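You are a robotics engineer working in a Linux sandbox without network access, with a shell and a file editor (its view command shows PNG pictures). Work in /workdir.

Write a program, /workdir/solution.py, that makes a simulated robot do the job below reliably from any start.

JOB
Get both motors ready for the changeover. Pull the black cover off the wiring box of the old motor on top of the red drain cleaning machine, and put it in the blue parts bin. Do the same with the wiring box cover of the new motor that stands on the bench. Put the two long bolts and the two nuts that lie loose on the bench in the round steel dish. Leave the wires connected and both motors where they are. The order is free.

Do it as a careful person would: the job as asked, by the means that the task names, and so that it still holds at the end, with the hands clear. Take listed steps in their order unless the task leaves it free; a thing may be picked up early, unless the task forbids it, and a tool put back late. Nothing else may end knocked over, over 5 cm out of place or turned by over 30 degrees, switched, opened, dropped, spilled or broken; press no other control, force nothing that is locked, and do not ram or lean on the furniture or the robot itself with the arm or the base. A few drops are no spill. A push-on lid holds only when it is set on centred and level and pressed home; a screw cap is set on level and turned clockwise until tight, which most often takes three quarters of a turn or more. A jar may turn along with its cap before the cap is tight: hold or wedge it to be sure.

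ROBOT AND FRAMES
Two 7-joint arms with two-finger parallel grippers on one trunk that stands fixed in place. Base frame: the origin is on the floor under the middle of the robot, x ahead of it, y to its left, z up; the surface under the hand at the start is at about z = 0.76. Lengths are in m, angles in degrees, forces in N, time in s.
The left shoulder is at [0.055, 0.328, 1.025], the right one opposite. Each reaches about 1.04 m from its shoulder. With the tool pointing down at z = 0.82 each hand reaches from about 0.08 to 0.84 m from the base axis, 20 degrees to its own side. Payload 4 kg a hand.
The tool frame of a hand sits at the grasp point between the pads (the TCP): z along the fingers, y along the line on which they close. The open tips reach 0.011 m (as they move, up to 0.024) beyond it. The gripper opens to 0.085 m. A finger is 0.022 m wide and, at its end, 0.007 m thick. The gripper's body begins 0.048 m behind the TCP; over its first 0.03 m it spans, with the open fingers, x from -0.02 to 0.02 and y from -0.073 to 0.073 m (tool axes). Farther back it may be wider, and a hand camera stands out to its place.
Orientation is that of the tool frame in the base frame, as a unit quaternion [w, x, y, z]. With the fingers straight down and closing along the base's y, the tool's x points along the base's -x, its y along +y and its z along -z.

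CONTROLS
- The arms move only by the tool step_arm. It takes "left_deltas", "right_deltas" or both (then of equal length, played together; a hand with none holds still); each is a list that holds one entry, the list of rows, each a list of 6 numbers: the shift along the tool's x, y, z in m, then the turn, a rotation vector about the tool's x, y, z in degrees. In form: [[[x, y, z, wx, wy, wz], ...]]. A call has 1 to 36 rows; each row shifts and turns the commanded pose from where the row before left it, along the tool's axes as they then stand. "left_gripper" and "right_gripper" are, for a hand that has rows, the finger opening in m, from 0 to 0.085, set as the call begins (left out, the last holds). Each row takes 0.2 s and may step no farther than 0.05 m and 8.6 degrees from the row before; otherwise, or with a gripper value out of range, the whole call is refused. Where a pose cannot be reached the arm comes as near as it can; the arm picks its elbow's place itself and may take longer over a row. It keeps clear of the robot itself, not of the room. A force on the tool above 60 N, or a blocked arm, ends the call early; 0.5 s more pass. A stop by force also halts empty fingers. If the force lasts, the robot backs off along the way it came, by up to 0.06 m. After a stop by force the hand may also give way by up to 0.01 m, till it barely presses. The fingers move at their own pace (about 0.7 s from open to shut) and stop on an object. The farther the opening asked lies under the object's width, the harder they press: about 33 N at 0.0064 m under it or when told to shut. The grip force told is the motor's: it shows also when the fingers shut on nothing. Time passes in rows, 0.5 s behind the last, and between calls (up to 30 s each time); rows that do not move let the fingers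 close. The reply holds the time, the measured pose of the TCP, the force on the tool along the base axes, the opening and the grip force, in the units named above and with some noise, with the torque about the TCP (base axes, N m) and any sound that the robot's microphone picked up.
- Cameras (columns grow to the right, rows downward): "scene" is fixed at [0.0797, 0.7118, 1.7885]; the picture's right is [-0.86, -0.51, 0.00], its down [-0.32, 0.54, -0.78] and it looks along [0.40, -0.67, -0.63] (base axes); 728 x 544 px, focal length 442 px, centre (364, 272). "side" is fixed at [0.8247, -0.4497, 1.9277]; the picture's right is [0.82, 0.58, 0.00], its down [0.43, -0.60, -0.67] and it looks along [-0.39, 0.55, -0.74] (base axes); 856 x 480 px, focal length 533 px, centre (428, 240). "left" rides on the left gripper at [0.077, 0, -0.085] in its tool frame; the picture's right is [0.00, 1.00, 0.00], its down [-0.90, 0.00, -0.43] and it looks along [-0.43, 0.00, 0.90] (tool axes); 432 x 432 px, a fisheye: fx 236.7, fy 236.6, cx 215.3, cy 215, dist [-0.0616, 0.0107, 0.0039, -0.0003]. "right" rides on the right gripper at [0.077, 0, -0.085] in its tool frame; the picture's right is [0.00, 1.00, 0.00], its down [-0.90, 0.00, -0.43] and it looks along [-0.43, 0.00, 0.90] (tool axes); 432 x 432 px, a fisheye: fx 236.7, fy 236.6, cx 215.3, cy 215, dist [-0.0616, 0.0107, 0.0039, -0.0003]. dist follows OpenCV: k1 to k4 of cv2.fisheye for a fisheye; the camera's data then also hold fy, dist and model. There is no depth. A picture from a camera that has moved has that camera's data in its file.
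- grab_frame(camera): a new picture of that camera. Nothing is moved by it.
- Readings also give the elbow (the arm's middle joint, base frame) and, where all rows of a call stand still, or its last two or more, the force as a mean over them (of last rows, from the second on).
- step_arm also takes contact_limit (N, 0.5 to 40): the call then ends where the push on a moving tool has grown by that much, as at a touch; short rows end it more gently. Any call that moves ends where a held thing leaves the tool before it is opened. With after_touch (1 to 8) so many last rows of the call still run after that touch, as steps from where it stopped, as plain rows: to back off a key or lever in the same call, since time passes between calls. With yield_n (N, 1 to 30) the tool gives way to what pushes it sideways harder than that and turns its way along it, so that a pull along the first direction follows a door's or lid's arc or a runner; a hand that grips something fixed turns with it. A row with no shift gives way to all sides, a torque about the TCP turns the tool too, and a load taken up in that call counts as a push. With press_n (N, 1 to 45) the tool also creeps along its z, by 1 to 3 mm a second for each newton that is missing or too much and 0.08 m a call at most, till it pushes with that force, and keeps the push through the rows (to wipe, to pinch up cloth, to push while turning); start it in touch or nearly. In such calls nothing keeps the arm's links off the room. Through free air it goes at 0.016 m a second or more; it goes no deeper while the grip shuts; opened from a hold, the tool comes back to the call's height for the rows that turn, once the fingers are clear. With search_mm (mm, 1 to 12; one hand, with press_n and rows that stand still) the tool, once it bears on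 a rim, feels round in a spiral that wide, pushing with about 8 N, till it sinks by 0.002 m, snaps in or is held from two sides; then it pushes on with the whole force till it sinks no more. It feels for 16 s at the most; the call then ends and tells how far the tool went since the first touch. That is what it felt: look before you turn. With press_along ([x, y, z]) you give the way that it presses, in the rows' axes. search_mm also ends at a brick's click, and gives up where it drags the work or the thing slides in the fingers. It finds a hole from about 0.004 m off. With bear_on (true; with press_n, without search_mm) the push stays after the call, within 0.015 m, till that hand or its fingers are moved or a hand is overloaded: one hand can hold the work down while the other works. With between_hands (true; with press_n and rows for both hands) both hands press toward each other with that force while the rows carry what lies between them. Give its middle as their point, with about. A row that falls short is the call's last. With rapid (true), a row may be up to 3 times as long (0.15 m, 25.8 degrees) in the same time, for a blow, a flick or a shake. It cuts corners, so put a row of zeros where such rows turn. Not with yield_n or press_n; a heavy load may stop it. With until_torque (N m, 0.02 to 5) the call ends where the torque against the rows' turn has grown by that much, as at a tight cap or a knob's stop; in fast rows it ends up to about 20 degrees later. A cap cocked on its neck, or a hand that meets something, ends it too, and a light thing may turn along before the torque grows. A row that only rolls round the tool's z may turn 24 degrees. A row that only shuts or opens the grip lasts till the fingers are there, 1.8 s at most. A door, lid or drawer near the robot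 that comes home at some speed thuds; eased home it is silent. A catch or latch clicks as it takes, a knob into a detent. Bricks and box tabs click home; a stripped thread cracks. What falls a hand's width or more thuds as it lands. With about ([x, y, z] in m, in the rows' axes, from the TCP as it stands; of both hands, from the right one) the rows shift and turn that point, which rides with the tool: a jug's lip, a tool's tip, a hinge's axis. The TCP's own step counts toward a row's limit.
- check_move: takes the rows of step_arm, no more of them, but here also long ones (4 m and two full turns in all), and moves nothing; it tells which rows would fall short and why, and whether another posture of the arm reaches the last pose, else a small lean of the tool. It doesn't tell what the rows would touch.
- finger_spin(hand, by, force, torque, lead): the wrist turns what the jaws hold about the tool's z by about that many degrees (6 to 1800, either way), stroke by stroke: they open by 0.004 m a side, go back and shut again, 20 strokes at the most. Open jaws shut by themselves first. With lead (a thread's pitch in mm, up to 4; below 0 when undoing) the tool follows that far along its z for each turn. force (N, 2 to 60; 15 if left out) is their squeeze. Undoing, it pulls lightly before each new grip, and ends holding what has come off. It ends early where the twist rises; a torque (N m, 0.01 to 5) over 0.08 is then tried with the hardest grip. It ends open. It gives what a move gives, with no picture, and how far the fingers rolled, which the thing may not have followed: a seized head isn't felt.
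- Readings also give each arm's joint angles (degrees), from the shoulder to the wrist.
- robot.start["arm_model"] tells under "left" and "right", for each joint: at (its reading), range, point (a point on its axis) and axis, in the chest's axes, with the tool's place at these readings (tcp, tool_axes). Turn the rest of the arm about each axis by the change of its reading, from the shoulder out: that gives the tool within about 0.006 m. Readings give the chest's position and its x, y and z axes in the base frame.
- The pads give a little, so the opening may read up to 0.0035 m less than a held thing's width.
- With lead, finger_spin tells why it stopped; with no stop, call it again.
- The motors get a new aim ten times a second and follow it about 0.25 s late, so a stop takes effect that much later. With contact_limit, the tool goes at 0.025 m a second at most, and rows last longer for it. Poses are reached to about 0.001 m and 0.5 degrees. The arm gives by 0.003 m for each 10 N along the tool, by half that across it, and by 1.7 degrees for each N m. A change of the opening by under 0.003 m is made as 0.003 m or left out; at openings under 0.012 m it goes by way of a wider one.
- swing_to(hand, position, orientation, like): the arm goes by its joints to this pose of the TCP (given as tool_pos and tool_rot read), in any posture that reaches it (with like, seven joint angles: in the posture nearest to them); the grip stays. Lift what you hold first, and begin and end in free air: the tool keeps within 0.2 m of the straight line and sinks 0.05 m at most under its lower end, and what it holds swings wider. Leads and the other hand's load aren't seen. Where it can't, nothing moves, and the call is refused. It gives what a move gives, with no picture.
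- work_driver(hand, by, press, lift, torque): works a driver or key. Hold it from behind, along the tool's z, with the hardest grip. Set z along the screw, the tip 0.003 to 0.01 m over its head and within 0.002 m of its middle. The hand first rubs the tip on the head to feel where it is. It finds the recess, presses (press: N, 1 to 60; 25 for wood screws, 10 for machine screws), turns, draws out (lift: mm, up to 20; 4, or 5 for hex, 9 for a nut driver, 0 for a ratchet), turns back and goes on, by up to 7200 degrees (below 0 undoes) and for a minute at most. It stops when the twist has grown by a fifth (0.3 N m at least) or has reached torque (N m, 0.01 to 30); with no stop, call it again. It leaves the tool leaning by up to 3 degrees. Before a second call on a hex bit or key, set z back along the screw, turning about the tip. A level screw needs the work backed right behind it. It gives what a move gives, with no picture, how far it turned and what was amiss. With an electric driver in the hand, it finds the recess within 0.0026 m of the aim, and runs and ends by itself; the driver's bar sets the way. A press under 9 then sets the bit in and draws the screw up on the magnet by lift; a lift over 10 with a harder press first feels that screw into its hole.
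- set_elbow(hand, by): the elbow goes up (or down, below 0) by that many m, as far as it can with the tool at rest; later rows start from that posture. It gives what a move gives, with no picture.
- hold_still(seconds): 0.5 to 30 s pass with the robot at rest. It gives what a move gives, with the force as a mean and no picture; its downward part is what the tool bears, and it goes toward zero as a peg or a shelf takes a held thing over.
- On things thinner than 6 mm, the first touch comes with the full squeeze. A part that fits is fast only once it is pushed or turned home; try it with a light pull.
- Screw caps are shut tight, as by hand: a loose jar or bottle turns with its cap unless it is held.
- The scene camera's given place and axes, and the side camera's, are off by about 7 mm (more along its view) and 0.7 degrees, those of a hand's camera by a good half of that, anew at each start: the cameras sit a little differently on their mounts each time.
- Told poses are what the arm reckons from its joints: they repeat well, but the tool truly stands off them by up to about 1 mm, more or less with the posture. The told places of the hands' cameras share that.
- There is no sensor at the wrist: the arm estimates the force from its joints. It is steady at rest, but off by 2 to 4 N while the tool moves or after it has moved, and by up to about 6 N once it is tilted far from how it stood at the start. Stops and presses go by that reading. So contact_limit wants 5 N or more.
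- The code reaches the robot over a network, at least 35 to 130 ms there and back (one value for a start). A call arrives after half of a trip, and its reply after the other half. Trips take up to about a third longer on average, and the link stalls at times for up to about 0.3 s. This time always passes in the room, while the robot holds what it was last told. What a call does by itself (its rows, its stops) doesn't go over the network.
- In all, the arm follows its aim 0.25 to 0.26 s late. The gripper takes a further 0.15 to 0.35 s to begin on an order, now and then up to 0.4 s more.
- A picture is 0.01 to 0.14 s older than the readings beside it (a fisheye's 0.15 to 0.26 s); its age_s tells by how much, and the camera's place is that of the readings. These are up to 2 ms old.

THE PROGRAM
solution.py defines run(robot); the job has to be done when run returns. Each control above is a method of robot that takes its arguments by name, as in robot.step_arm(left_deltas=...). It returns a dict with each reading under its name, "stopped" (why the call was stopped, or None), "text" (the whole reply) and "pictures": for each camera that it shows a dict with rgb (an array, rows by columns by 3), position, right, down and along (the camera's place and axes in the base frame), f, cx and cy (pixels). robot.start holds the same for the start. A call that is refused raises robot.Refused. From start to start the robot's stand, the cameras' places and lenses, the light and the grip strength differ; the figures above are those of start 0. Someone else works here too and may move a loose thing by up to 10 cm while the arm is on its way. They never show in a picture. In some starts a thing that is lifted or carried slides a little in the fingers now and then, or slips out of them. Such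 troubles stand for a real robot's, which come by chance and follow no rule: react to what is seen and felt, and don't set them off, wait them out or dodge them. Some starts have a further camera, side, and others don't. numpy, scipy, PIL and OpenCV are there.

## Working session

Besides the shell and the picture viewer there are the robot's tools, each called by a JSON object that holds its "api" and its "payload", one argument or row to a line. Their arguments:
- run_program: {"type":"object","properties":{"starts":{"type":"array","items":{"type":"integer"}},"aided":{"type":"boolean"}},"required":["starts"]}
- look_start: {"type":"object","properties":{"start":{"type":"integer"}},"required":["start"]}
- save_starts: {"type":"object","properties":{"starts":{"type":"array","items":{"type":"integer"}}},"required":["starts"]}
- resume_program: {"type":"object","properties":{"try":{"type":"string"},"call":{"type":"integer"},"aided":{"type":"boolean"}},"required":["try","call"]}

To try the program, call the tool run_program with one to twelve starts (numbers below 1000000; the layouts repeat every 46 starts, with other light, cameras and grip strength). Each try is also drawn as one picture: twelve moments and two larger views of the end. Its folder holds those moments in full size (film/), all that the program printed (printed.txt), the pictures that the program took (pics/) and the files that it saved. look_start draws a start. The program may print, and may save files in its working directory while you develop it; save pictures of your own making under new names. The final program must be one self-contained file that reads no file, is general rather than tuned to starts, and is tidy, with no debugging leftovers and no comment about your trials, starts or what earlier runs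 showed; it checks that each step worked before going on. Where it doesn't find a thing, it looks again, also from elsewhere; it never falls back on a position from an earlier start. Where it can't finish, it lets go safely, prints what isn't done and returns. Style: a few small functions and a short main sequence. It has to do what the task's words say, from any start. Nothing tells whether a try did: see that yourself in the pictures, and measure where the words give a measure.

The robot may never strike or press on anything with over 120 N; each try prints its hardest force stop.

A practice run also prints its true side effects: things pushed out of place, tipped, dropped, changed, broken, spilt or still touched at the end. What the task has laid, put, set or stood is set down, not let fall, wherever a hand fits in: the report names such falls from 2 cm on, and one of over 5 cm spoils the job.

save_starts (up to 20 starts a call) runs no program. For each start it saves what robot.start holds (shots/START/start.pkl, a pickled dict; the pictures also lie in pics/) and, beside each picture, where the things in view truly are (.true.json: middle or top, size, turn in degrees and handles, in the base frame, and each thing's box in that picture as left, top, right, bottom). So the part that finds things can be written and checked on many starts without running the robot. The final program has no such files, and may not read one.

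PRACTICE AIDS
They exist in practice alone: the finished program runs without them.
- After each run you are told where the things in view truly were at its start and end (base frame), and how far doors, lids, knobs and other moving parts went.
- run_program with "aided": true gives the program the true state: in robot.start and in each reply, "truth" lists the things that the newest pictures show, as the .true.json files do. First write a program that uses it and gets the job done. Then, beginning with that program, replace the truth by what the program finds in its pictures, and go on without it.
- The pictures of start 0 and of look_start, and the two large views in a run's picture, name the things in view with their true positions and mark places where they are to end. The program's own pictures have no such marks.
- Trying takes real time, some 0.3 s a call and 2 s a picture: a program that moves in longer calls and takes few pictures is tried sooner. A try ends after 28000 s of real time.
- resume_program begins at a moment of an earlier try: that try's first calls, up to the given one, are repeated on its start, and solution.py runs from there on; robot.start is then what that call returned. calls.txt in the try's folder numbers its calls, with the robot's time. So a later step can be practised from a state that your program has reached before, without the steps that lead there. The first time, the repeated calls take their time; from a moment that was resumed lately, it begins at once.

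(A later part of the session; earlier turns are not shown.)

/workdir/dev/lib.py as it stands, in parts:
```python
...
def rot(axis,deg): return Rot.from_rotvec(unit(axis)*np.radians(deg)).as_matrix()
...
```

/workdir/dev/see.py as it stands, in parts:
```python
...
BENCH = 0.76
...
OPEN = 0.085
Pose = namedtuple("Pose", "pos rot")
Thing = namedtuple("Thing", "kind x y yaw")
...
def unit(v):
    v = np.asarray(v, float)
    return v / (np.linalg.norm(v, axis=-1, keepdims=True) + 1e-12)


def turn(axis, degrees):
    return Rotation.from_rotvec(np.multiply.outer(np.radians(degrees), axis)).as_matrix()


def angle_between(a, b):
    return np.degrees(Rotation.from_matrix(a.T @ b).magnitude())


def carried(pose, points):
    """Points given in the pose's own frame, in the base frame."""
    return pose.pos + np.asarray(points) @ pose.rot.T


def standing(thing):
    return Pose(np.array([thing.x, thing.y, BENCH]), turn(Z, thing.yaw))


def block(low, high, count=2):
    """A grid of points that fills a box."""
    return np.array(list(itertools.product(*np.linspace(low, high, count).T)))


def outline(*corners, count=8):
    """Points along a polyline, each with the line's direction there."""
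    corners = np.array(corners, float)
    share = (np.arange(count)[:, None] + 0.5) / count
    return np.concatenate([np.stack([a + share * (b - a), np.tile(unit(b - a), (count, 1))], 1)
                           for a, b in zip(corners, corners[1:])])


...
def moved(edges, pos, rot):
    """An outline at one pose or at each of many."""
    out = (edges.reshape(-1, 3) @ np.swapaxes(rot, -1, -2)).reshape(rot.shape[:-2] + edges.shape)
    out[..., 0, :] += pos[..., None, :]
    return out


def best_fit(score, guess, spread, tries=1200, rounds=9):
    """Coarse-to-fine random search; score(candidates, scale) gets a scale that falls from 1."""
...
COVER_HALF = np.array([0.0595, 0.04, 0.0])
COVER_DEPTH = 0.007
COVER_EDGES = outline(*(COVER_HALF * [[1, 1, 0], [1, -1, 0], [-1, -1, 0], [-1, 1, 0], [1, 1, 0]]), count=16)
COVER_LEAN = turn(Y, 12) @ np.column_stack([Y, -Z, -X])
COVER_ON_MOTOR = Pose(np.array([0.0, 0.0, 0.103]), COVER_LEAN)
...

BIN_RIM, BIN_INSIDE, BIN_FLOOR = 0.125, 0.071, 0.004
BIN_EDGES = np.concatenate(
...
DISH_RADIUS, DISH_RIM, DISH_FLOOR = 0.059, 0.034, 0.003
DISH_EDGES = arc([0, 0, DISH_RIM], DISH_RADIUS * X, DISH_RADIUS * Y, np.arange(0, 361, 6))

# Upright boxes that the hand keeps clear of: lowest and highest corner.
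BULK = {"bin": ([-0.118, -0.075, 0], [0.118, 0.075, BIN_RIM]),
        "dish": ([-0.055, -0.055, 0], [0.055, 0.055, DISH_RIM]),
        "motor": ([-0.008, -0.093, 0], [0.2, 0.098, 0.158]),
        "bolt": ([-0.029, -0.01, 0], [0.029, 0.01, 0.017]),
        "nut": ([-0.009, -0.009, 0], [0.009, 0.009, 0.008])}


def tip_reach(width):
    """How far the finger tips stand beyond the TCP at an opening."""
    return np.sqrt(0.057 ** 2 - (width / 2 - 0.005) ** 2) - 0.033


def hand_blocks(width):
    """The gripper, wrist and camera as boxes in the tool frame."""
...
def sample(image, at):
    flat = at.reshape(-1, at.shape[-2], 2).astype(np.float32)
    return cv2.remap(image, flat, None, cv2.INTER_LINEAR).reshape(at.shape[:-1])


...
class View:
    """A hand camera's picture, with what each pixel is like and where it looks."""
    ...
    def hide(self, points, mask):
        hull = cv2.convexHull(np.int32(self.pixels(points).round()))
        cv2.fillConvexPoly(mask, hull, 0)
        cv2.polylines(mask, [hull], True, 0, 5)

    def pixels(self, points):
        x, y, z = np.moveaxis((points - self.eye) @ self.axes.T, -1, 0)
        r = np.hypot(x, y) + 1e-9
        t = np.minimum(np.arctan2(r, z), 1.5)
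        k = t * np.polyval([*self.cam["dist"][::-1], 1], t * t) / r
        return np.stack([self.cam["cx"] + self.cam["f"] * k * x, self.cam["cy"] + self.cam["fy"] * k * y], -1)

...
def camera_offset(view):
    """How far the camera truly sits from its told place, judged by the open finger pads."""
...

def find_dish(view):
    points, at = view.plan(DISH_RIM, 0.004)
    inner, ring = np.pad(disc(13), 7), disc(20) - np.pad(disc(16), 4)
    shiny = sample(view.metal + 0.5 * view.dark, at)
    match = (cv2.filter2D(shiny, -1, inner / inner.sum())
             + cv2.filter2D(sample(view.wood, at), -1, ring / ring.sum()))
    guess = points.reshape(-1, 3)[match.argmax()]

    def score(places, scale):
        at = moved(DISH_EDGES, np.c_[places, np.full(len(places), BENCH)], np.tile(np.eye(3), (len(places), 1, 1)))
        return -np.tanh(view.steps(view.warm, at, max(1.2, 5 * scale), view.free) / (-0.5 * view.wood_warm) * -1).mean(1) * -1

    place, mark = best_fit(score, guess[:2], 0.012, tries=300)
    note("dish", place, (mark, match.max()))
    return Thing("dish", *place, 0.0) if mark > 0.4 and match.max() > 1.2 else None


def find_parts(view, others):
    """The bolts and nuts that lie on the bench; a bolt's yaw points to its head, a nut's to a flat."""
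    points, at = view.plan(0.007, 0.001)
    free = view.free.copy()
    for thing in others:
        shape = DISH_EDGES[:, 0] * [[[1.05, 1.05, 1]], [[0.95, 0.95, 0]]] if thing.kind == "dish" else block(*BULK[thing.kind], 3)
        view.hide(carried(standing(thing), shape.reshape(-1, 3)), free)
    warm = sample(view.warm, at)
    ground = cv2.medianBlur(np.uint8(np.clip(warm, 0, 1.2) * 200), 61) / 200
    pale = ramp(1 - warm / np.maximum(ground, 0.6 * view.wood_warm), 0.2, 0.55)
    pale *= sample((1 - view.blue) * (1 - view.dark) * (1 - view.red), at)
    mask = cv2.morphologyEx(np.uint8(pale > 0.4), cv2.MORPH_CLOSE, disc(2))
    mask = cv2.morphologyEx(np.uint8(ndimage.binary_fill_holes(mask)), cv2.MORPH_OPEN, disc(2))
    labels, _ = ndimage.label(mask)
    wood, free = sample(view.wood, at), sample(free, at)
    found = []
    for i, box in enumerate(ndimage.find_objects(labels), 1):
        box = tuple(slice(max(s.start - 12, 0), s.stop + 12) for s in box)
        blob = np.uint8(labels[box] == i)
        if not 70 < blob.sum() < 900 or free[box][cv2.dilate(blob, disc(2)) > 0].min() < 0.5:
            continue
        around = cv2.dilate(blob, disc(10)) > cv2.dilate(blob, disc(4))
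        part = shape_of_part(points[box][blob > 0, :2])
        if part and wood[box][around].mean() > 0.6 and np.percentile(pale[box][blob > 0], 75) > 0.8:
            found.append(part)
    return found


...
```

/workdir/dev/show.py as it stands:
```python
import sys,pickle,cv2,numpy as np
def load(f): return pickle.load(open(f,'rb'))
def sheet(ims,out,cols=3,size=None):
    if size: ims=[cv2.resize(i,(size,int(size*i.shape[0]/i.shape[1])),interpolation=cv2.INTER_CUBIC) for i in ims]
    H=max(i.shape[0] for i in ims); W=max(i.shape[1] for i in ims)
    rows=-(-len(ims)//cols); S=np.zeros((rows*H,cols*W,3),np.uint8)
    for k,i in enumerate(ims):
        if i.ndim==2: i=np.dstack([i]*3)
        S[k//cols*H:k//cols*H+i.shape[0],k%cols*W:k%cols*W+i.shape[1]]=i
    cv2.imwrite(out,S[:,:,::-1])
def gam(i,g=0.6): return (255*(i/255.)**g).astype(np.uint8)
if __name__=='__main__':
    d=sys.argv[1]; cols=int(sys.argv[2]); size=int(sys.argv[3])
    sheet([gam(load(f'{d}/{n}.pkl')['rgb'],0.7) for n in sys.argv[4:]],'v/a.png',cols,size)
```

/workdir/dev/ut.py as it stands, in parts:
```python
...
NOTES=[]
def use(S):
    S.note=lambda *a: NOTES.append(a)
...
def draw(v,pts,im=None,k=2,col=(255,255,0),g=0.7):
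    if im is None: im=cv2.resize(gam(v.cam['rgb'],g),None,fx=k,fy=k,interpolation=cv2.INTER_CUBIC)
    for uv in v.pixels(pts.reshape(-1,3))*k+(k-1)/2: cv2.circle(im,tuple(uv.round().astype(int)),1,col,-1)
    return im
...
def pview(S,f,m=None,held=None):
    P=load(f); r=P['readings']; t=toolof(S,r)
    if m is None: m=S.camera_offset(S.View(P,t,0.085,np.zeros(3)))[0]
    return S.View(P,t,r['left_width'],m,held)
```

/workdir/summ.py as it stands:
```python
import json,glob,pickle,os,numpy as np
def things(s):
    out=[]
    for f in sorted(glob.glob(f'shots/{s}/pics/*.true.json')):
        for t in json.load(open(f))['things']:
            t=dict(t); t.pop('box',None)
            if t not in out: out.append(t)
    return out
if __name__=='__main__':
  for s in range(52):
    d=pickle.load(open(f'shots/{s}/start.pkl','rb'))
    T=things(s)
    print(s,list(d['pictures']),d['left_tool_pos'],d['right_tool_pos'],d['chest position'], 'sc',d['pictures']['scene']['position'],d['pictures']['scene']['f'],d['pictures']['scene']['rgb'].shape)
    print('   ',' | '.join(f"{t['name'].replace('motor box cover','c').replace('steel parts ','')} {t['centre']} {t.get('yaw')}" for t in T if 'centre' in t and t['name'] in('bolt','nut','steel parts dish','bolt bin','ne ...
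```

```bash
cd /workdir; python3 - <<'EOF'
s=open('dev/see.py').read()
s=s.replace('''BIN_RIM, BIN_INSIDE''','''COVER_ON_MACHINE = Pose(np.array([0.0, 0.0, 0.501]), turn(X, 13) @ COVER_LEAN)
TUBE_RADIUS = 0.014
MACHINE_TUBES = np.concatenate([
    outline([-0.038, 0.2, 0.018], [-0.038, -0.18, 0.018], count=24),
    outline([-0.038, -0.2, 0.06], [-0.038, -0.148, 0.555], count=24),
    outline([-0.038, -0.1, 0.37], [-0.038, 0.09, 0.414], count=24),
    outline([-0.02, 0.168, 0.018], [0.112, 0.168, 0.018], [0.114, 0.132, 0.24], count=12)])

BIN_RIM, BIN_INSIDE''',1)
s=s.replace('''def find_dish(view):''','''def find_machine(view):
    soft = {}

    def score(poses, scale):
        red = soft.setdefault(scale, cv2.GaussianBlur(view.red, (0, 0), max(1.5, 14 * scale)))
        tubes = moved(MACHINE_TUBES, np.c_[poses[:, :2], np.full(len(poses), BENCH)], turn(Z, poses[:, 2]))
        middle = tubes[..., 0, :]
        aside = (1.5 + 4 * scale) * TUBE_RADIUS * unit(np.cross(middle - view.eye, tubes[..., 1, :]))
        on, left, right = (sample(red, view.pixels(middle + s * aside)) for s in (0, -1, 1))
        return (on - (left ** 2 + right ** 2) / 2).mean(1)

    pose, mark = best_fit(score, [0.75, 0.1, 0], [0.25, 0.4, 30], tries=2000, rounds=11)
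    note("machine", pose, mark)
    return Thing("machine", *pose) if mark > 0.4 else None


def fit_cover(views, guess, spread):
    """Fits a cover's outline; spread is in its own frame, three shifts and three turns. Tells how well."""
    soft = {}

    def poses(changes):
        turns = Rotation.from_rotvec(changes[..., 3:], degrees=True).as_matrix()
        return Pose(carried(guess, changes[..., :3]), guess.rot @ turns)

    def score(changes, scale):
        gap, edges, marks = max(1.2, 6 * scale), moved(COVER_EDGES, *poses(changes)), 0
        for view in views:
            light = soft.setdefault((view, gap), cv2.GaussianBlur(view.light, (0, 0), gap / 2))
            steps = view.steps(light, edges, gap, view.free_of_hand).reshape(len(changes), -1, 4).mean(2)
            marks = marks + np.sqrt(np.abs(steps)).mean(1)
        return marks / len(views)

    change, mark = best_fit(score, np.zeros(6), np.array(spread), rounds=10)
    return poses(change), mark


def find_dish(view):''',1)
s=s.replace('''        return -np.tanh(view.steps(view.warm, at, max(1.2, 5 * scale), view.free) / (-0.5 * view.wood_warm) * -1).mean(1) * -1''','''        return np.tanh(2 * view.steps(view.warm, at, max(1.2, 5 * scale), view.free) / view.wood_warm).mean(1)''')
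open('dev/see.py','w').write(s)
EOF
cat > dev/b3.py <<'EOF'
from ut import *
import see as S; use(S)
d='runs/009_start10/'
m=S.camera_offset(pview(S,d+'h1.pkl',np.zeros(3)))[0]
for n in 'h1 h2 h3 h4 h5 m1 m2 m3 m4 o1 o2 o3 b1'.split():
    v=pview(S,d+n+'.pkl',m); t=time.time(); NOTES.clear(); S.find_machine(v); print(n,NOTES[0][1]-[0.686,0.107,-4],round(NOTES[0][2],2),round(time.time()-t,1))
rng=np.random.default_rng(1)
def test(d,names,true,cal):
    m=S.camera_offset(pview(S,d+cal+'.pkl',np.zeros(3)))[0]; print(d,m*1000)
    for ns in names:
        V=[pview(S,d+n+'.pkl',m) for n in ns.split()]
        for k in range(2):
            g=S.Pose(true.pos+rng.uniform(-1,1,3)*0.008,true.rot@S.turn(S.unit(rng.normal(size=3)),1))
            t=time.time(); p,mk=S.fit_cover(V,g,[0.015,0.015,0.015,2,2,2])
            print(ns,1000*(p.pos-true.pos)@true.rot,S.Rotation.from_matrix(true.rot.T@p.rot).as_rotvec(degrees=True),round(mk,2),round(time.time()-t,1))
def on(x,y,yaw,P):
    s=S.standing(S.Thing('',x,y,yaw)); r=s.rot@P.rot
    return S.Pose(S.carried(s,P.pos)+r[:,2]*0.0035,r)
test(d,['o1','o2','o3','o4','o3 o4'],on(0.686,0.107,-4,S.COVER_ON_MACHINE),'h1')
test('runs/007_start9/',['o1','o2','o3','o2 o3'],on(0.736,0.157,-4,S.COVER_ON_MACHINE),'o1')
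test('runs/008_start5/',['n1','n2','n3','n2 n3'],on(0.318,-0.325,0,S.Pose(np.array([0,0,0.102]),S.COVER_LEAN)),'b4')
EOF
python3 dev/b3.py
```

```text
h1 [ 0.007 -0.    -1.674] 0.39 0.4
h2 [ 0.015 -0.015 -1.029] 0.22 0.4
h3 [ 0.123 -0.286 45.299] 0.16 0.4
h4 [-0.004  0.003 -1.001] 0.32 0.4
h5 [-0.006 -0.003 -1.404] 0.37 0.4
m1 [-0.006 -0.    -0.55 ] 0.47 0.4
m2 [-0.001  0.001 -1.175] 0.7 0.4
m3 [-0.004  0.    -0.674] 0.49 0.4
m4 [-0.004 -0.    -0.646] 0.65 0.4
o1 [-0.002  0.007 -5.054] 0.39 0.4
o2 [0.305 0.144 4.165] 0.14 0.4
o3 [ 0.01   0.001 -1.913] 0.28 0.4
b1 [-0.01  -0.001 -1.5  ] 0.25 0.4
runs/009_start10/ [-1.131 -0.853  0.833]
o1 [11.917  3.966 -8.68 ] [ 0.111 -1.433 -0.581] 0.65 0.1
o1 [ 11.664   3.888 -10.013] [ 0.719  0.02  -0.562] 0.65 0.1
o2 [13.605  1.883 -7.318] [ 1.78   1.212 -1.155] 0.58 0.1
o2 [13.654  2.112 -7.311] [ 0.219 -0.002 -0.957] 0.58 0.1
o3 [ 0.94   2.289 -3.405] [-0.648  1.548 -1.54 ] 0.65 0.1
o3 [0.983 3.581 1.265] [ 1.218 -0.378 -0.241] 0.64 0.1
o4 [15.362  2.337 -5.797] [ 0.65  -1.36  -0.917] 0.48 0.1
o4 [15.315  2.507 -5.57 ] [-0.642 -0.891 -0.741] 0.48 0.1
o3 o4 [ 0.912  2.863 -3.596] [-2.484  1.311 -0.199] 0.48 0.2
o3 o4 [ 0.776  2.839 -3.628] [-1.536  1.084 -0.928] 0.48 0.2
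runs/007_start9/ [ 0.176 -3.132  3.668]
o1 [14.053  6.903 20.548] [ 1.576  1.35  -0.405] 0.65 0.1
o1 [14.116  6.88  20.529] [ 1.922  1.553 -0.363] 0.65 0.1
o2 [13.76   0.345 -8.298] [ 2.301 -0.755 -0.392] 0.57 0.1
o2 [13.574  0.48  -9.254] [ 0.437  0.011 -0.536] 0.57 0.1
o3 [15.658  1.013 -5.34 ] [ 0.19   1.53  -0.214] 0.47 0.1
o3 [15.839  1.055 -6.311] [ 0.042 -0.857 -0.449] 0.47 0.1
o2 o3 [14.991  0.582 -6.589] [ 1.872  0.343 -0.359] 0.48 0.2
o2 o3 [15.038  0.836 -6.531] [ 0.256 -0.293  0.002] 0.48 0.2
runs/008_start5/ [-0.833 -1.978 -1.982]
n1 [-2.845  6.866 -8.31 ] [-0.173  0.812 -0.046] 0.78 0.1
n1 [-2.86   6.809 -8.355] [-0.405  0.774  0.01 ] 0.78 0.1
n2 [-2.357  2.133 -6.093] [-0.218 -0.628 -0.399] 0.6 0.1
n2 [-2.595  1.883 -6.187] [ 0.811 -0.938 -0.411] 0.6 0.1
n3 [-14.255  -3.203 -27.463] [ 0.704 -1.161 -0.389] 0.36 0.1
n3 [-9.353  1.34  -7.555] [ 2.097 -2.723  1.163] 0.35 0.1
n2 n3 [-13.978  -2.455 -25.305] [-0.242 -1.608  0.086] 0.44 0.2
n2 n3 [-13.     -2.229 -24.328] [ 0.404  0.058 -0.324] 0.43 0.2
```

```bash
cd /workdir; cat >> dev/ut.py <<'EOF'
def on(S,x,y,yaw,P):
    s=S.standing(S.Thing('',x,y,yaw)); r=s.rot@P.rot
    return S.Pose(S.carried(s,P.pos),r)
def crop(v,im,pts,k,pad=30,size=520):
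    uv=v.pixels(pts.reshape(-1,3))*k; c=(uv.min(0)+uv.max(0))/2; h=np.ptp(uv,axis=0).max()/2+pad*k/2
    M=np.array([[size/(2*h),0,-(c[0]-h)*size/(2*h)],[0,size/(2*h),-(c[1]-h)*size/(2*h)]])
    return cv2.warpAffine(im,M,(size,size),flags=cv2.INTER_AREA)
EOF
cat > dev/b4.py <<'EOF'
from ut import *
import see as S; use(S)
ims=[]
for d,cal,names,true in [('runs/009_start10/','h1','o2 o3 o4',on(S,0.686,0.107,-4,S.COVER_ON_MACHINE)),('runs/008_start5/','b4','n2 n3 n4',on(S,0.318,-0.325,0,S.Pose(np.array([0,0,0.102]),S.COVER_LEAN)))]:
    m=S.camera_offset(pview(S,d+cal+'.pkl',np.zeros(3)))[0]
    for n in names.split():
        v=pview(S,d+n+'.pkl',m); e=S.moved(S.COVER_EDGES,*true)[:,0]
        im=draw(v,e[::2],k=3,g=0.5); ims.append(crop(v,im,e,3))
sheet(ims,'v/a.png',3)
EOF
python3 dev/b4.py
```

```text
(no output)
```

View /workdir/v/a.png

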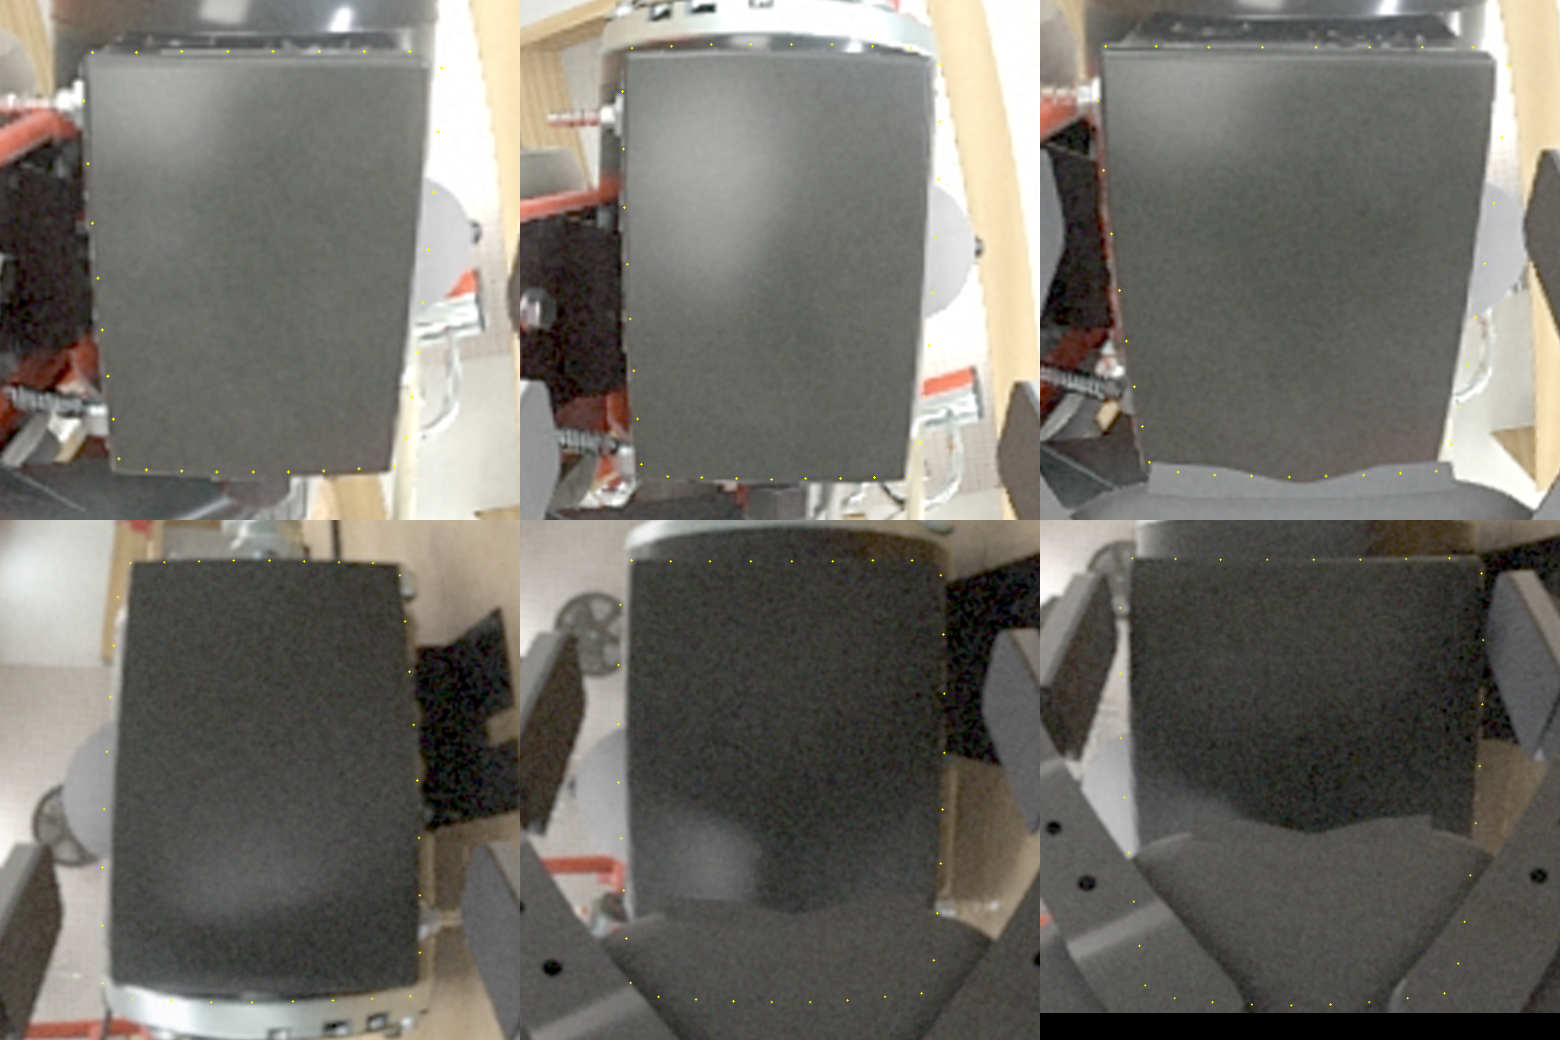

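```bash
cd /workdir; python3 - <<'EOF'
s=open('dev/see.py').read()
a=s.index('# Upright boxes that the hand keeps'); b=s.index('def tip_reach')
s=s[:a]+'''# Upright boxes that the hand keeps clear of: lowest and highest corner.
BULK = {"bin": [([-0.118, 0.068, 0], [0.118, 0.077, 0.125]), ([-0.118, -0.077, 0], [0.118, -0.068, 0.125]),
                ([0.107, -0.075, 0], [0.118, 0.075, 0.125]), ([-0.118, -0.075, 0], [-0.109, 0.075, 0.067])],
        "dish": [([-x, -y, 0], [x, y, DISH_RIM]) for x, y in ((0.06, 0.025), (0.025, 0.06), (0.047, 0.047))],
        "motor": [([-0.008, -0.06, 0], [0.06, 0.06, 0.158]), ([0.04, -0.15, 0], [0.2, 0.098, 0.158])],
        "machine": [([-0.06, -0.22, 0], [0.3, 0.21, 0.58])],
        "bolt": [([-0.029, -0.01, 0], [0.029, 0.01, 0.017])],
        "nut": [([-0.009, -0.009, 0], [0.009, 0.009, 0.008])]}


'''+s[b:]
s=s.replace("BIN_RIM, BIN_INSIDE, BIN_FLOOR = 0.125, 0.071, 0.004","BIN_FLOOR = 0.004")
s=s.replace('''        shape = DISH_EDGES[:, 0] * [[[1.05, 1.05, 1]], [[0.95, 0.95, 0]]] if thing.kind == "dish" else block(*BULK[thing.kind], 3)
        view.hide(carried(standing(thing), shape.reshape(-1, 3)), free)
''','''        view.hide(carried(standing(thing), np.concatenate([block(*box, 3) for box in BULK[thing.kind]])), free)
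''')
s=s.replace('''    return cv2.remap(image, flat, None, cv2.INTER_LINEAR).reshape(at.shape[:-1])''','''    return cv2.remap(image, flat, None, cv2.INTER_LINEAR).reshape(at.shape[:-1] + image.shape[2:])''')
s=s.replace('''def standing(thing):''','''def compose(outer, inner):
    return Pose(carried(outer, inner.pos), outer.rot @ inner.rot)


def inverse(pose):
    return Pose(-pose.pos @ pose.rot, pose.rot.T)


def shifted(pose, by):
    return Pose(pose.pos + by, pose.rot)


def standing(thing):''')
open('dev/see.py','w').write(s)
EOF
cat > dev/act.py <<'EOF'


# ---------------------------------------------------------------- moving

class Trouble(Exception):
    """A step that did not work out."""


def aim(pos, along, camera_side):
    """The tool pose with the fingers along one direction and the camera toward another."""
    z = unit(along)
    x = unit(camera_side - z * (z @ camera_side))
    return Pose(np.array(pos, float), np.column_stack([x, np.cross(z, x), z]))


def downward(pos, heading, lean=0):
    """Fingers down, camera toward the heading; a lean tips the wrist away from the camera's side."""
    side = turn(Z, heading) @ X
    return aim(pos, side * np.tan(np.radians(lean)) - Z, side)


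def at_height(pose, height):
    return Pose(np.array([*pose.pos[:2], BENCH + height]), pose.rot)


def way(start, goals, wrist, step, swing):
    """Poses in small steps through the goals, rolling the way that the last joint has room for."""
    poses = [start]
    for goal in goals:
        pos, rot = poses[-1]
        change = Rotation.from_matrix(rot.T @ goal.rot).as_quat()
        roll = np.degrees(2 * np.arctan2(change[2], change[3]))
        roll = min(roll + np.array([-720, -360, 0, 360, 720]), key=lambda r: abs(r) / 4 + abs(wrist + r))
        lean = Rotation.from_matrix(rot.T @ goal.rot @ turn(Z, -roll)).as_rotvec(degrees=True)
        count = int(max(np.linalg.norm(goal.pos - pos) / step, np.hypot(roll, np.linalg.norm(lean)) / swing)) + 1
        poses += [Pose(pos + t * (goal.pos - pos), rot @ turn(lean, t) @ turn(Z, t * roll))
                  for t in np.arange(1, count + 1) / count]
        wrist += roll
    return poses


def rows_of(poses):
    changes = (compose(inverse(a), b) for a, b in zip(poses, poses[1:]))
    return [[*pos.tolist(), *Rotation.from_matrix(rot).as_rotvec(degrees=True).tolist()] for pos, rot in changes]


def filled(low, high):
    """Points that fill a box closely enough to find a thin wall in it."""
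    axes = [np.linspace(a, b, int((b - a) / 0.009) + 2) for a, b in zip(low, high)]
    return np.stack(np.meshgrid(*axes), -1).reshape(-1, 3)


def hand_points(width, cover=None):
    points = [filled(*box) for box in hand_blocks(width)]
    return np.concatenate(points + ([] if cover is None else [carried(cover, COVER_POINTS)]))


def clearance(pose, points, things):
    """The least room between any of the things and points that ride with the tool."""
    room = [1.0]
    for thing in things:
        local = carried(compose(inverse(standing(thing)), pose), points)
        room += [np.maximum(low - local, local - high).max(1).min() for low, high in BULK[thing.kind]]
    return min(room)


COVER_POINTS = filled(-COVER_HALF - COVER_DEPTH * Z, COVER_HALF)


class Hand:
    """One arm with its gripper and camera; every move is checked."""

    def __init__(self, robot, side):
        self.robot, self.side, self.readings = robot, side, dict(robot.start)
        self.asked, self.cover = OPEN, None
        self.mount = np.zeros(3)
        self.mount = camera_offset(self.look())[0]

    def call(self, control, **arguments):
        try:
            self.readings.update(control(**arguments))
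        except self.robot.Refused as refusal:
            raise Trouble(f"refused: {refusal}") from None
        return self.readings["stopped"]

    def read(self, name):
        return self.readings[f"{self.side}_{name}"]

    @property
    def pose(self):
        w, x, y, z = self.read("tool_rot")
        return Pose(np.array(self.read("tool_pos")), Rotation.from_quat([x, y, z, w]).as_matrix())

    @property
    def holding(self):
        return self.read("width") > self.asked + 0.004

    def way(self, goals, step=0.04, swing=8):
        return way(self.pose, goals, self.read("joint angles")[6], step, swing)

    def reaches(self, *goals):
        rows = rows_of(self.way(goals, 0.2, 45))
        return "every row is in reach" in self.robot.check_move(**{f"{self.side}_deltas": [rows]})["text"]

    def play(self, rows, **options):
        for first in range(0, len(rows), 36):
            if self.call(self.robot.step_arm, **{f"{self.side}_deltas": [rows[first:first + 36]]}, **options):
                break
        return self.readings["stopped"]

    def go(self, *goals, step=0.04, within=0.006):
        stopped = self.play(rows_of(self.way(goals, step)))
        miss = np.linalg.norm(self.pose.pos - goals[-1].pos)
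        if stopped or miss > within or angle_between(self.pose.rot, goals[-1].rot) > 500 * within:
            raise Trouble(stopped or "a move fell short")

    def feel(self, goal):
        """Goes slowly till it touches something; tells how far it is from the goal."""
        self.play(rows_of(self.way([goal], 0.005)), contact_limit=6)
        return np.linalg.norm(self.pose.pos - goal.pos)

    def grip(self, width):
        self.asked = width
        self.play([[0] * 6] * 4, **{f"{self.side}_gripper": width})

    def look(self):
        self.call(self.robot.hold_still, seconds=0.5)
        self.call(self.robot.grab_frame, camera=self.side)
        return View(self.readings["pictures"][self.side], self.pose, self.read("width"), self.mount, self.cover)

    def swing(self, goal, like):
        x, y, z, w = Rotation.from_matrix(goal.rot).as_quat().tolist()
        self.call(self.robot.swing_to, hand=self.side, position=goal.pos.tolist(), orientation=[w, x, y, z], like=like)


# ---------------------------------------------------------------- finding the things

CLEAR = 0.26  # the height over the bench at which the hand passes over all that stands on it
PARKED = downward([0.33, -0.55, 1.15], 180)
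HOME = downward([0.37, 0.3, 1.13], 0)
ACROSS = [70, 12, 70, 90, -10, 90, -10]  # joint angles at home from which the left arm reaches far to the right
BENCH_LOOKOUTS = [downward([x, y, 1.05], -90, 25) for x in (0.42, 0.34) for y in (0.28, 0.02, -0.2)]
MACHINE_LOOKOUTS = [aim(pos, along, Y) for pos, along in (([0.43, 0.2, 1.17], [1, 0.2, -0.7]),
                                                          ([0.44, 0.27, 1.27], [1, 0, -0.5]),
                                                          ([0.42, 0.08, 1.2], [1, 0.1, -0.7]))]
FINDERS = {"bin": find_bin, "dish": find_dish, "motor": find_motor, "machine": find_machine}


def rise(hand):
    if hand.pose.pos[2] < BENCH + CLEAR - 0.01:
        hand.go(at_height(hand.pose, CLEAR), within=0.03)


def travel(hand, goal):
    """Goes over the top of things to a pose, changing the arm's posture first if that is needed."""
    rise(hand)
    over = at_height(goal, max(CLEAR, goal.pos[2] - BENCH))
    if goal.pos[1] < 0.1 and goal.pos[2] < 1.1 and hand.read("joint angles")[0] < 0:
        hand.go(HOME)
        hand.swing(HOME, ACROSS)
    hand.go(over, goal)


def search(hand, things, kind):
    """Looks for a thing from one lookout after the other, the most promising first."""
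    lookouts = MACHINE_LOOKOUTS if kind == "machine" else BENCH_LOOKOUTS
    if kind in things and kind != "machine":
        lookouts = sorted(lookouts, key=lambda at: np.linalg.norm(at.pos[:2] - things[kind][1:3]))
    for lookout in lookouts:
        travel(hand, lookout)
        if spot(hand, things, kind):
            return things[kind]
    raise Trouble(f"the {kind} is not to be seen")


def spot(hand, things, kind):
    thing = FINDERS[kind](hand.look())
    if thing:
        things[kind] = thing
    return thing


def apart(a, b):
    return np.hypot(a.x - b.x, a.y - b.y)


def loose_parts(view, things):
    return find_parts(view, [things[kind] for kind in ("bin", "dish", "motor") if kind in things])


def survey(hand, things, lookouts):
    """Notes where the bin, the dish and the new motor stand, and tells which parts lie loose."""
    sightings = []
    for lookout in lookouts:
        travel(hand, lookout)
        view = hand.look()
        seen = [thing for kind in ("bin", "dish", "motor") if (thing := FINDERS[kind](view))]
        seen += find_parts(view, seen)
        sightings += [(np.hypot(*(view.eye[:2] - thing[1:3])), thing) for thing in seen]
    nearest_first = [thing for distance, thing in sorted(sightings) if distance < 0.35]
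    things.update({thing.kind: thing for thing in nearest_first[::-1] if thing.kind in FINDERS})
    parts = []
    for thing in nearest_first:
        if thing.kind not in FINDERS and all(apart(thing, part) > 0.02 for part in parts):
            parts.append(thing)
    return parts


# ---------------------------------------------------------------- bolts and nuts

HOVER = 0.06
PART_OPEN = 0.04
PART_WIDTH = {"bolt": (0.006, 0.021), "nut": (0.012, 0.021)}
DISH_SPOTS = {"nut": [(0.028, 0), (-0.028, 0)], "bolt": [(0, 0.022), (0, -0.022)]}


def on_floor(pose, floor):
    """The pose at the height where the shut finger tips just clear a floor."""
    return at_height(pose, floor + 0.0015 - carried(pose, FINGER_TIPS)[:, 2].min() + pose.pos[2])


FINGER_TIPS = np.concatenate([block(*box) for box in hand_blocks(0.01)[:2]])


def best_reachable(hand, options, cost, route):
    """The cheapest of the poses that the arm can get to by its route."""
    for mark, pose in sorted(((cost(pose), pose) for pose in options), key=lambda pair: pair[0])[:12]:
        if mark < np.inf and hand.reaches(*route(pose)):
            return pose
    raise Trouble("no room for the hand there")


def awkwardness(pose, room):
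    """Low for a roomy, upright pose with the camera to the right, where the wrist is at ease."""
    if room < 0.004:
        return np.inf
    return 150 * max(0, 0.025 - room) + (1 + pose.rot[1, 0]) / 2 + 4 * np.hypot(*pose.rot[:2, 2])


def grasp_for(hand, part, obstacles):
    middle = carried(standing(part), [0.005 if part.kind == "bolt" else 0, 0, 0.005])
    options = []
    for yaw, lean in itertools.product(range(0, 360, 180 if part.kind == "bolt" else 60), (0, 15, -15, 30, -30)):
        pose = downward(middle, part.yaw + yaw + (0 if part.kind == "bolt" else 90), lean)
        options.append(on_floor(shifted(pose, -0.018 * pose.rot[:, 2]), 0))
    points = hand_points(PART_OPEN)
    return best_reachable(hand, options, lambda pose: awkwardness(pose, clearance(pose, points, obstacles)),
                          lambda pose: [at_height(pose, CLEAR), pose])


def hover(hand, goal, obstacles):
    """Goes to just over a pose, keeping as low as the things on the way allow."""
    points = hand_points(hand.read("width"))
    over = goal.pos[2] - BENCH + HOVER
    for height in np.arange(over, CLEAR, 0.04):
        route = [at_height(hand.pose, height), at_height(goal, height)]
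        level = way(route[0], route[1:], hand.read("joint angles")[6], 0.03, 15)
        if hand.pose.pos[2] < BENCH + height + 0.05 and all(clearance(pose, points, obstacles) > 0.012 for pose in level):
            return hand.go(*route, at_height(goal, over))
    return travel(hand, at_height(goal, over))


def pick_part(hand, things, part, others):
    """Grips a part after checking from close by where it lies now; tells its pose in the hand."""
    hand.grip(OPEN)
    for _ in range(4):
        grasp = grasp_for(hand, part, [*things.values(), *others])
        hover(hand, grasp, things.values())
        seen = [found for found in loose_parts(hand.look(), things) if found.kind == part.kind]
        before, part = part, min(seen, key=lambda found: apart(found, part), default=None)
        if part is None:
            raise Trouble(f"the {before.kind} is no longer there")
        if apart(before, part) < 0.012:
            break
        others = [other for other in others if apart(other, part) > 0.015]
    hand.grip(PART_OPEN)
    grasp = grasp_for(hand, part, [*things.values(), *others])
    hand.go(shifted(grasp, HOVER * Z), shifted(grasp, 0.02 * Z))
    if hand.feel(grasp) > 0.003:
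        raise Trouble(f"the fingers met something over the {part.kind}")
    hand.grip(0)
    least, most = PART_WIDTH[part.kind]
    if not least < hand.read("width") < most:
        raise Trouble(f"the {part.kind} was missed")
    return compose(inverse(hand.pose), standing(part)).pos + 0.005 * hand.pose.rot[2]


def put_part(hand, things, kind, middle, count):
    """Sets the held part down on its own spot in the dish."""
    lean = np.degrees(np.arcsin(hand.pose.rot[2, 0]))
    points = hand_points(0.03)

    def place():
        dish, options = things["dish"], []
        for heading in (-90, -45, -135, 0, 45, 90):
            spot_there = carried(standing(dish._replace(yaw=heading)), [*DISH_SPOTS[kind][count % 2], 0])
            pose = downward(spot_there, heading, lean)
            options.append(on_floor(shifted(pose, -pose.rot @ (middle * [1, 0, 1])), DISH_FLOOR))
        obstacles = [thing for thing in things.values() if thing.kind != "dish"]
        return best_reachable(hand, options, lambda pose: awkwardness(pose, clearance(pose, points, obstacles)),
                              lambda pose: [shifted(hand.pose, HOVER * Z), shifted(pose, HOVER * Z), pose])

    for _ in range(4):
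        before = things["dish"]
        hover(hand, place(), things.values())
        if apart(spot(hand, things, "dish") or search(hand, things, "dish"), before) < 0.012:
            break
    goal = place()
    hand.go(shifted(goal, HOVER * Z), shifted(goal, 0.035 * Z))
    if hand.feel(goal) > 0.019 or not hand.holding:
        raise Trouble(f"the {kind} did not get to the dish's floor")
    hand.grip(hand.read("width") + 0.008)
    hand.go(shifted(goal, HOVER * Z))


def stow_parts(hand, things):
    """Takes loose parts to the dish till none is to be seen; tells how many of each got there."""
    counts = {"bolt": 0, "nut": 0}
    for _ in range(10):
        parts = survey(hand, things, BENCH_LOOKOUTS[1:2]) or survey(hand, things, BENCH_LOOKOUTS[:3])
        if not parts and min(counts.values()) < 2:
            parts = survey(hand, things, BENCH_LOOKOUTS[3:])
        if not parts:
            break
        part, *others = sorted(parts, key=lambda part: part.kind == "bolt")
        try:
            middle = pick_part(hand, things, part, others)
            put_part(hand, things, part.kind, middle, counts[part.kind])
            counts[part.kind] += 1
        except Trouble as trouble:
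            print(f"{part.kind}: {trouble}")
            rise(hand)
            hand.grip(OPEN)
    return counts


# ---------------------------------------------------------------- covers

COVER_GRIP = 0.07
Mount = namedtuple("Mount", "holder cover end slants entry")
MOUNTS = {"old": Mount("machine", COVER_ON_MACHINE, 1, (12, 20, 5, 28), [-0.1, 0, 0.02]),
          "new": Mount("motor", COVER_ON_MOTOR, -1, (25, 32, 38, 44, 50), [0, 0.04, 0.15])}


def cover_grasp(cover, end, slant):
    """The pads on the cover's long sides near one end, the fingers slanting toward that end."""
    along, out = end * cover.rot[:, 0], cover.rot[:, 2]
    return aim(cover.pos + (0.032 + slant / 4000) * along + 0.0045 * out, along * np.tan(np.radians(slant)) - out, along)


def cover_route(cover, mount, slant):
    """The poses on the way to a mounted cover: entry, full view of it, close view, grasp."""
    grasp = cover_grasp(cover, mount.end, slant)
    facing = shifted(grasp, -0.05 * grasp.rot[:, 2] - 0.05 * mount.end * cover.rot[:, 0])
    return shifted(facing, mount.entry), facing, shifted(grasp, -0.028 * grasp.rot[:, 2]), grasp


def pull_cover(hand, things, mount):
    hand.grip(OPEN)
    cover = compose(standing(search(hand, things, mount.holder)), mount.cover)
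    slant = next((slant for slant in mount.slants if hand.reaches(*cover_route(cover, mount, slant))), None)
    if slant is None:
        raise Trouble("the cover is out of reach")
    hand.go(*cover_route(cover, mount, slant)[:2])
    views = [hand.look()]
    cover, mark = fit_mounted(views, cover, [0.015, 0.015, 0.015, 2, 2, 2])
    hand.go(cover_route(cover, mount, slant)[2])
    views.append(hand.look())
    cover, mark = fit_mounted(views, cover, [0.004, 0.004, 0.004, 1, 1, 1])
    entry, facing, close, grasp = cover_route(cover, mount, slant)
    hand.go(close)
    if hand.feel(grasp) > 0.003:
        raise Trouble("a finger met the cover")
    hand.grip(COVER_GRIP)
    if not hand.holding:
        raise Trouble("the cover was missed")
    hand.cover = compose(inverse(hand.pose), cover)
    hand.go(shifted(grasp, 0.014 * cover.rot[:, 2]), step=0.004)
    hand.go(facing, entry, step=0.02)
    if not hand.holding:
        raise Trouble("the cover slipped")


def cover_place(hand, bin_):
    """The pose that lays the held cover as flat on the bin's floor as the walls allow."""
    points = hand_points(OPEN, hand.cover)
    low = np.concatenate([carried(hand.cover, COVER_POINTS)] + [block(*box) for box in hand_blocks(OPEN)[:4]])
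    heading = min(bin_.yaw + 90, bin_.yaw - 90, key=lambda h: -turn(Z, h)[:, 0] @ hand.pose.rot[:, 0])
    options = []
    for lean in range(-10, 50, 3):
        pose = downward([bin_.x, bin_.y, BENCH], heading, lean)
        pose = shifted(pose, (BENCH + BIN_FLOOR - carried(pose, low)[:, 2].min()) * Z)
        pose = shifted(pose, (pose.pos - carried(pose, hand.cover.pos)) * [1, 1, 0])
        for aside in np.arange(-0.02, 0.021, 0.002):
            option = shifted(pose, aside * turn(Z, heading)[:, 0])
            room = clearance(option, points, [bin_])
            options.append((carried(option, hand.cover.pos)[2] + 3 * max(0, 0.008 - room), room, lean, option))
    mark, room, lean, pose = min(options, key=lambda option: option[0])
    note("place", mark - BENCH, room, lean)
    return pose


def put_cover(hand, things):
    heading = 90 * np.sign(hand.pose.rot[1, 0])
    for _ in range(4):
        before = things["bin"]
        travel(hand, at_height(downward([before.x, before.y, 0], heading, 20), 0.2))
        if apart(spot(hand, things, "bin") or search(hand, things, "bin"), before) < 0.012:
            break
    goal = cover_place(hand, things["bin"])
    hand.go(at_height(goal, 0.2), shifted(goal, 0.11 * Z))
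    hand.look()
    if hand.feel(goal) > 0.019 or not hand.holding:
        raise Trouble("the cover did not get to the bin's floor")
    hand.look()
    hand.grip(OPEN)
    hand.cover = None
    rise(hand)
    hand.look()


def run(robot):
    Hand(robot, "right").go(PARKED)
    hand, things = Hand(robot, "left"), {}
    search(hand, things, "machine")
    survey(hand, things, BENCH_LOOKOUTS[:3])
    print(stow_parts(hand, things))
    for name, mount in MOUNTS.items():
        try:
            pull_cover(hand, things, mount)
            put_cover(hand, things)
        except Trouble as trouble:
            print(f"{name} cover: {trouble}")
            hand.look()
            rise(hand)
            hand.cover = None
    survey(hand, things, BENCH_LOOKOUTS[:3])
EOF
cat > dev/hook.py <<'EOF'


import pickle, sys, time
np.set_printoptions(precision=4, suppress=True, linewidth=200)
LOG = open("log.txt", "w")
TRUTH = {}
def note(*a):
    print("   ", *a, file=LOG, flush=True)
def who(d=2):
    f = sys._getframe(d); out = []
    while f and f.f_code.co_name != "run":
        out.append(f.f_code.co_name); f = f.f_back
    return "<".join(n for n in out if n[0] not in "_<")
_look, _call, _print = Hand.look, Hand.call, print
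COUNT = [0]
def print(*a, **k):
    if "file" not in k: _print("PRINT", *a, file=LOG, flush=True)
    _print(*a, **k)
def _look2(self):
    v = _look(self); COUNT[0] += 1
    d = dict(v.cam); d["readings"] = {k: x for k, x in self.readings.items() if k not in ("pictures", "text", "arm_model")}
    d["who"], d["mount"], d["held"] = who(), self.mount, None if self.cover is None else tuple(self.cover)
    pickle.dump(d, open(f"p{COUNT[0]:03d}.pkl", "wb"))
    TRUTH["now"] = self.readings.get("truth") or []
    note(f"LOOK p{COUNT[0]:03d}", d["who"], "|", "; ".join(f"{t['name'].replace('motor box ','').replace('steel parts ','')} {t['centre']} {t.get('yaw')}/{t.get('tilt')}" for t in TRUTH["now"] if "centre" in t and t["name"] in ("bolt", "nut", "steel parts dish", "bolt bin", "new motor box cover", "old motor box cover", "new motor")))
    return v
def _call2(self, control, **a):
    r = _call(self, control, **a)
    if a.get("camera") is None and a.get("seconds") is None:
        snd = [x for x in self.readings["text"].split("\n") if "sound" in x]
        _print(self.readings["clock"], who(), np.array(self.read("tool_pos")), "w", self.read("width"), self.read("grasp_force"), "F", self.read("wrist_force"), "q", np.round(self.read("joint angles")).astype(int), r or "", *snd, file=LOG, flush=True)
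    return r
Hand.look, Hand.call = _look2, _call2
_fp = find_parts
def find_parts(view, others):
    r = _fp(view, others); note("parts", [(p.kind, round(p.x, 4), round(p.y, 4), round(p.yaw)) for p in r]); return r
EOF
cat > dev/hook_truth.py <<'EOF'
def fit_mounted(views, cover, spread):
    old = cover.pos[2] > 1
    t = [t for t in TRUTH["now"] if t["name"] == ("old" if old else "new") + " motor box cover"][0]
    rot = turn(Z, -4) @ COVER_ON_MACHINE.rot if old else turn(Z, t["yaw"] + 90) @ COVER_LEAN
    return Pose(np.array(t["centre"]) + 0.0035 * rot[:, 2], rot), 1
EOF
cat dev/see.py dev/act.py dev/hook.py dev/hook_truth.py > solution.py; python3 -c "import solution"; rm -f log.txt
```

```text
(no output)
```

{"api": "run_program", "payload": {
  "starts": [0],
  "aided": true
}}

```text
start 0: the program ran to its end; ended at 308 s after 222 calls; force stops 0; side effects: nut tipped; bolt was dropped, not set down; bolt was let fall 22 cm into its place; picture: runs/010_start0/film.png
truly, at the start (base frame, m): bolt bin top [0.37, 0.2, 0.764], turned -90.0 degrees; bolt middle [0.33, 0.02, 0.769], turned -90.0 degrees; steel parts dish middle [0.34, -0.12, 0.777], turned -90.0 degrees; bolt middle [0.41, 0.03, 0.769], turned -90.0 degrees; nut middle [0.48, -0.01, 0.764], turned -90.0 degrees; nut middle [0.47, -0.1, 0.764], turned -90.0 degrees; new motor direction switch middle [0.354, -0.32, 0.909], turned to -0.0 degrees (shut -24.0, open 24.0); new motor reset button middle [0.416, -0.236, 0.885], slid to -0.0 (shut 0.0, open 0.003); new motor box cover middle [0.318, -0.325, 0.862], turned -90.0 degrees; new motor middle [0.412, -0.329, 0.838], turned -90.0 degrees; new motor pulley middle [0.43, -0.459, 0.835], turned to 0.0 degrees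 (shut 0.0, open 360.0); bolt bin middle [0.37, 0.2, 0.822], turned -90.0 degrees; machine cord middle [0.617, -0.299, 0.846]; old motor box cover middle [0.686, 0.107, 1.261], turned -96.0 degrees; front motor bolt middle [0.723, 0.102, 1.157], turned -96.0 degrees; air hose end middle [0.58, 0.411, 0.765], turned 103.0 degrees
truly, at the end (base frame, m): bolt bin top [0.37, 0.2, 0.764], turned -90.0 degrees; bolt middle [0.368, -0.134, 0.786], turned 63.0 degrees; steel parts dish middle [0.34, -0.12, 0.777], turned -91.0 degrees; bolt middle [0.346, -0.097, 0.78], turned -1.0 degrees; nut middle [0.318, -0.151, 0.779], turned 127.0 degrees; nut middle [0.374, -0.124, 0.775], turned 57.0 degrees; new motor reset button middle [0.416, -0.236, 0.885], slid to -0.0 (shut 0.0, open 0.003); new motor direction switch middle [0.354, -0.32, 0.909], turned to -0.0 degrees (shut -24.0, open 24.0); new motor middle [0.412, -0.329, 0.838], turned -90.0 degrees; new motor blue wire terminal middle [0.318, -0.304, 0.829], turned 0.0 degrees; new motor blue wire middle [0.329, -0.348, 0.828]; machine cord middle [0.617, -0.299, 0.846]; new motor pulley middle [0.43, -0.459, 0.835], turned to 0.0 degrees (shut 0.0, open 360.0); nut driver middle [0.3, -0.61, 0.775], turned -90.0 degrees; folding handle middle [0.788, -0.074, 1.116], turned to -0.0 degrees (shut 0.0, open 180.0); cord gland middle [0.703, 0.045, 1.245], turned -53.0 degrees
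truly, parts that move: new motor direction switch turns from -24 (shut) to 24 (open) degrees: -0 at the start, -0 to -0 on the way, -0 at the end; new motor reset button slides from 0 (shut) to 3 (open) mm: -0 at the start, -0 to -0 on the way, -0 at the end; new motor pulley turns from 0 (shut) to 360 (open) degrees: 0 at the start, 0 to 0 on the way, 0 at the end; old motor direction switch turns from -24 (shut) to 24 (open) degrees: 0 at the start, 0 to 0 on the way, 0 at the end; motor plate turns from 0 (shut) to 0 (open) degrees: -0 at the start, -0 to -0 on the way, -0 at the end; guard clip bar turns from 0 (shut) to 0 (open) degrees: -0 at the start, -0 to -0 on the way, -0 at the end; folding handle turns from 0 (shut) to 180 (open) degrees: -0 at the start, -0 to -0 on the way, -0 at the end; cable drum turns from 0 (shut) to 360 (open) degrees: -0 at the start, -0 to -0 on the way, -0 at the end
nut: stopped in row 6 (left hand): the held thing left the tool; the commanded pose is now the measured one
bolt: the bolt was missed
bolt: the bolt did not get to the dish's floor
{'bolt': 1, 'nut': 1}
```

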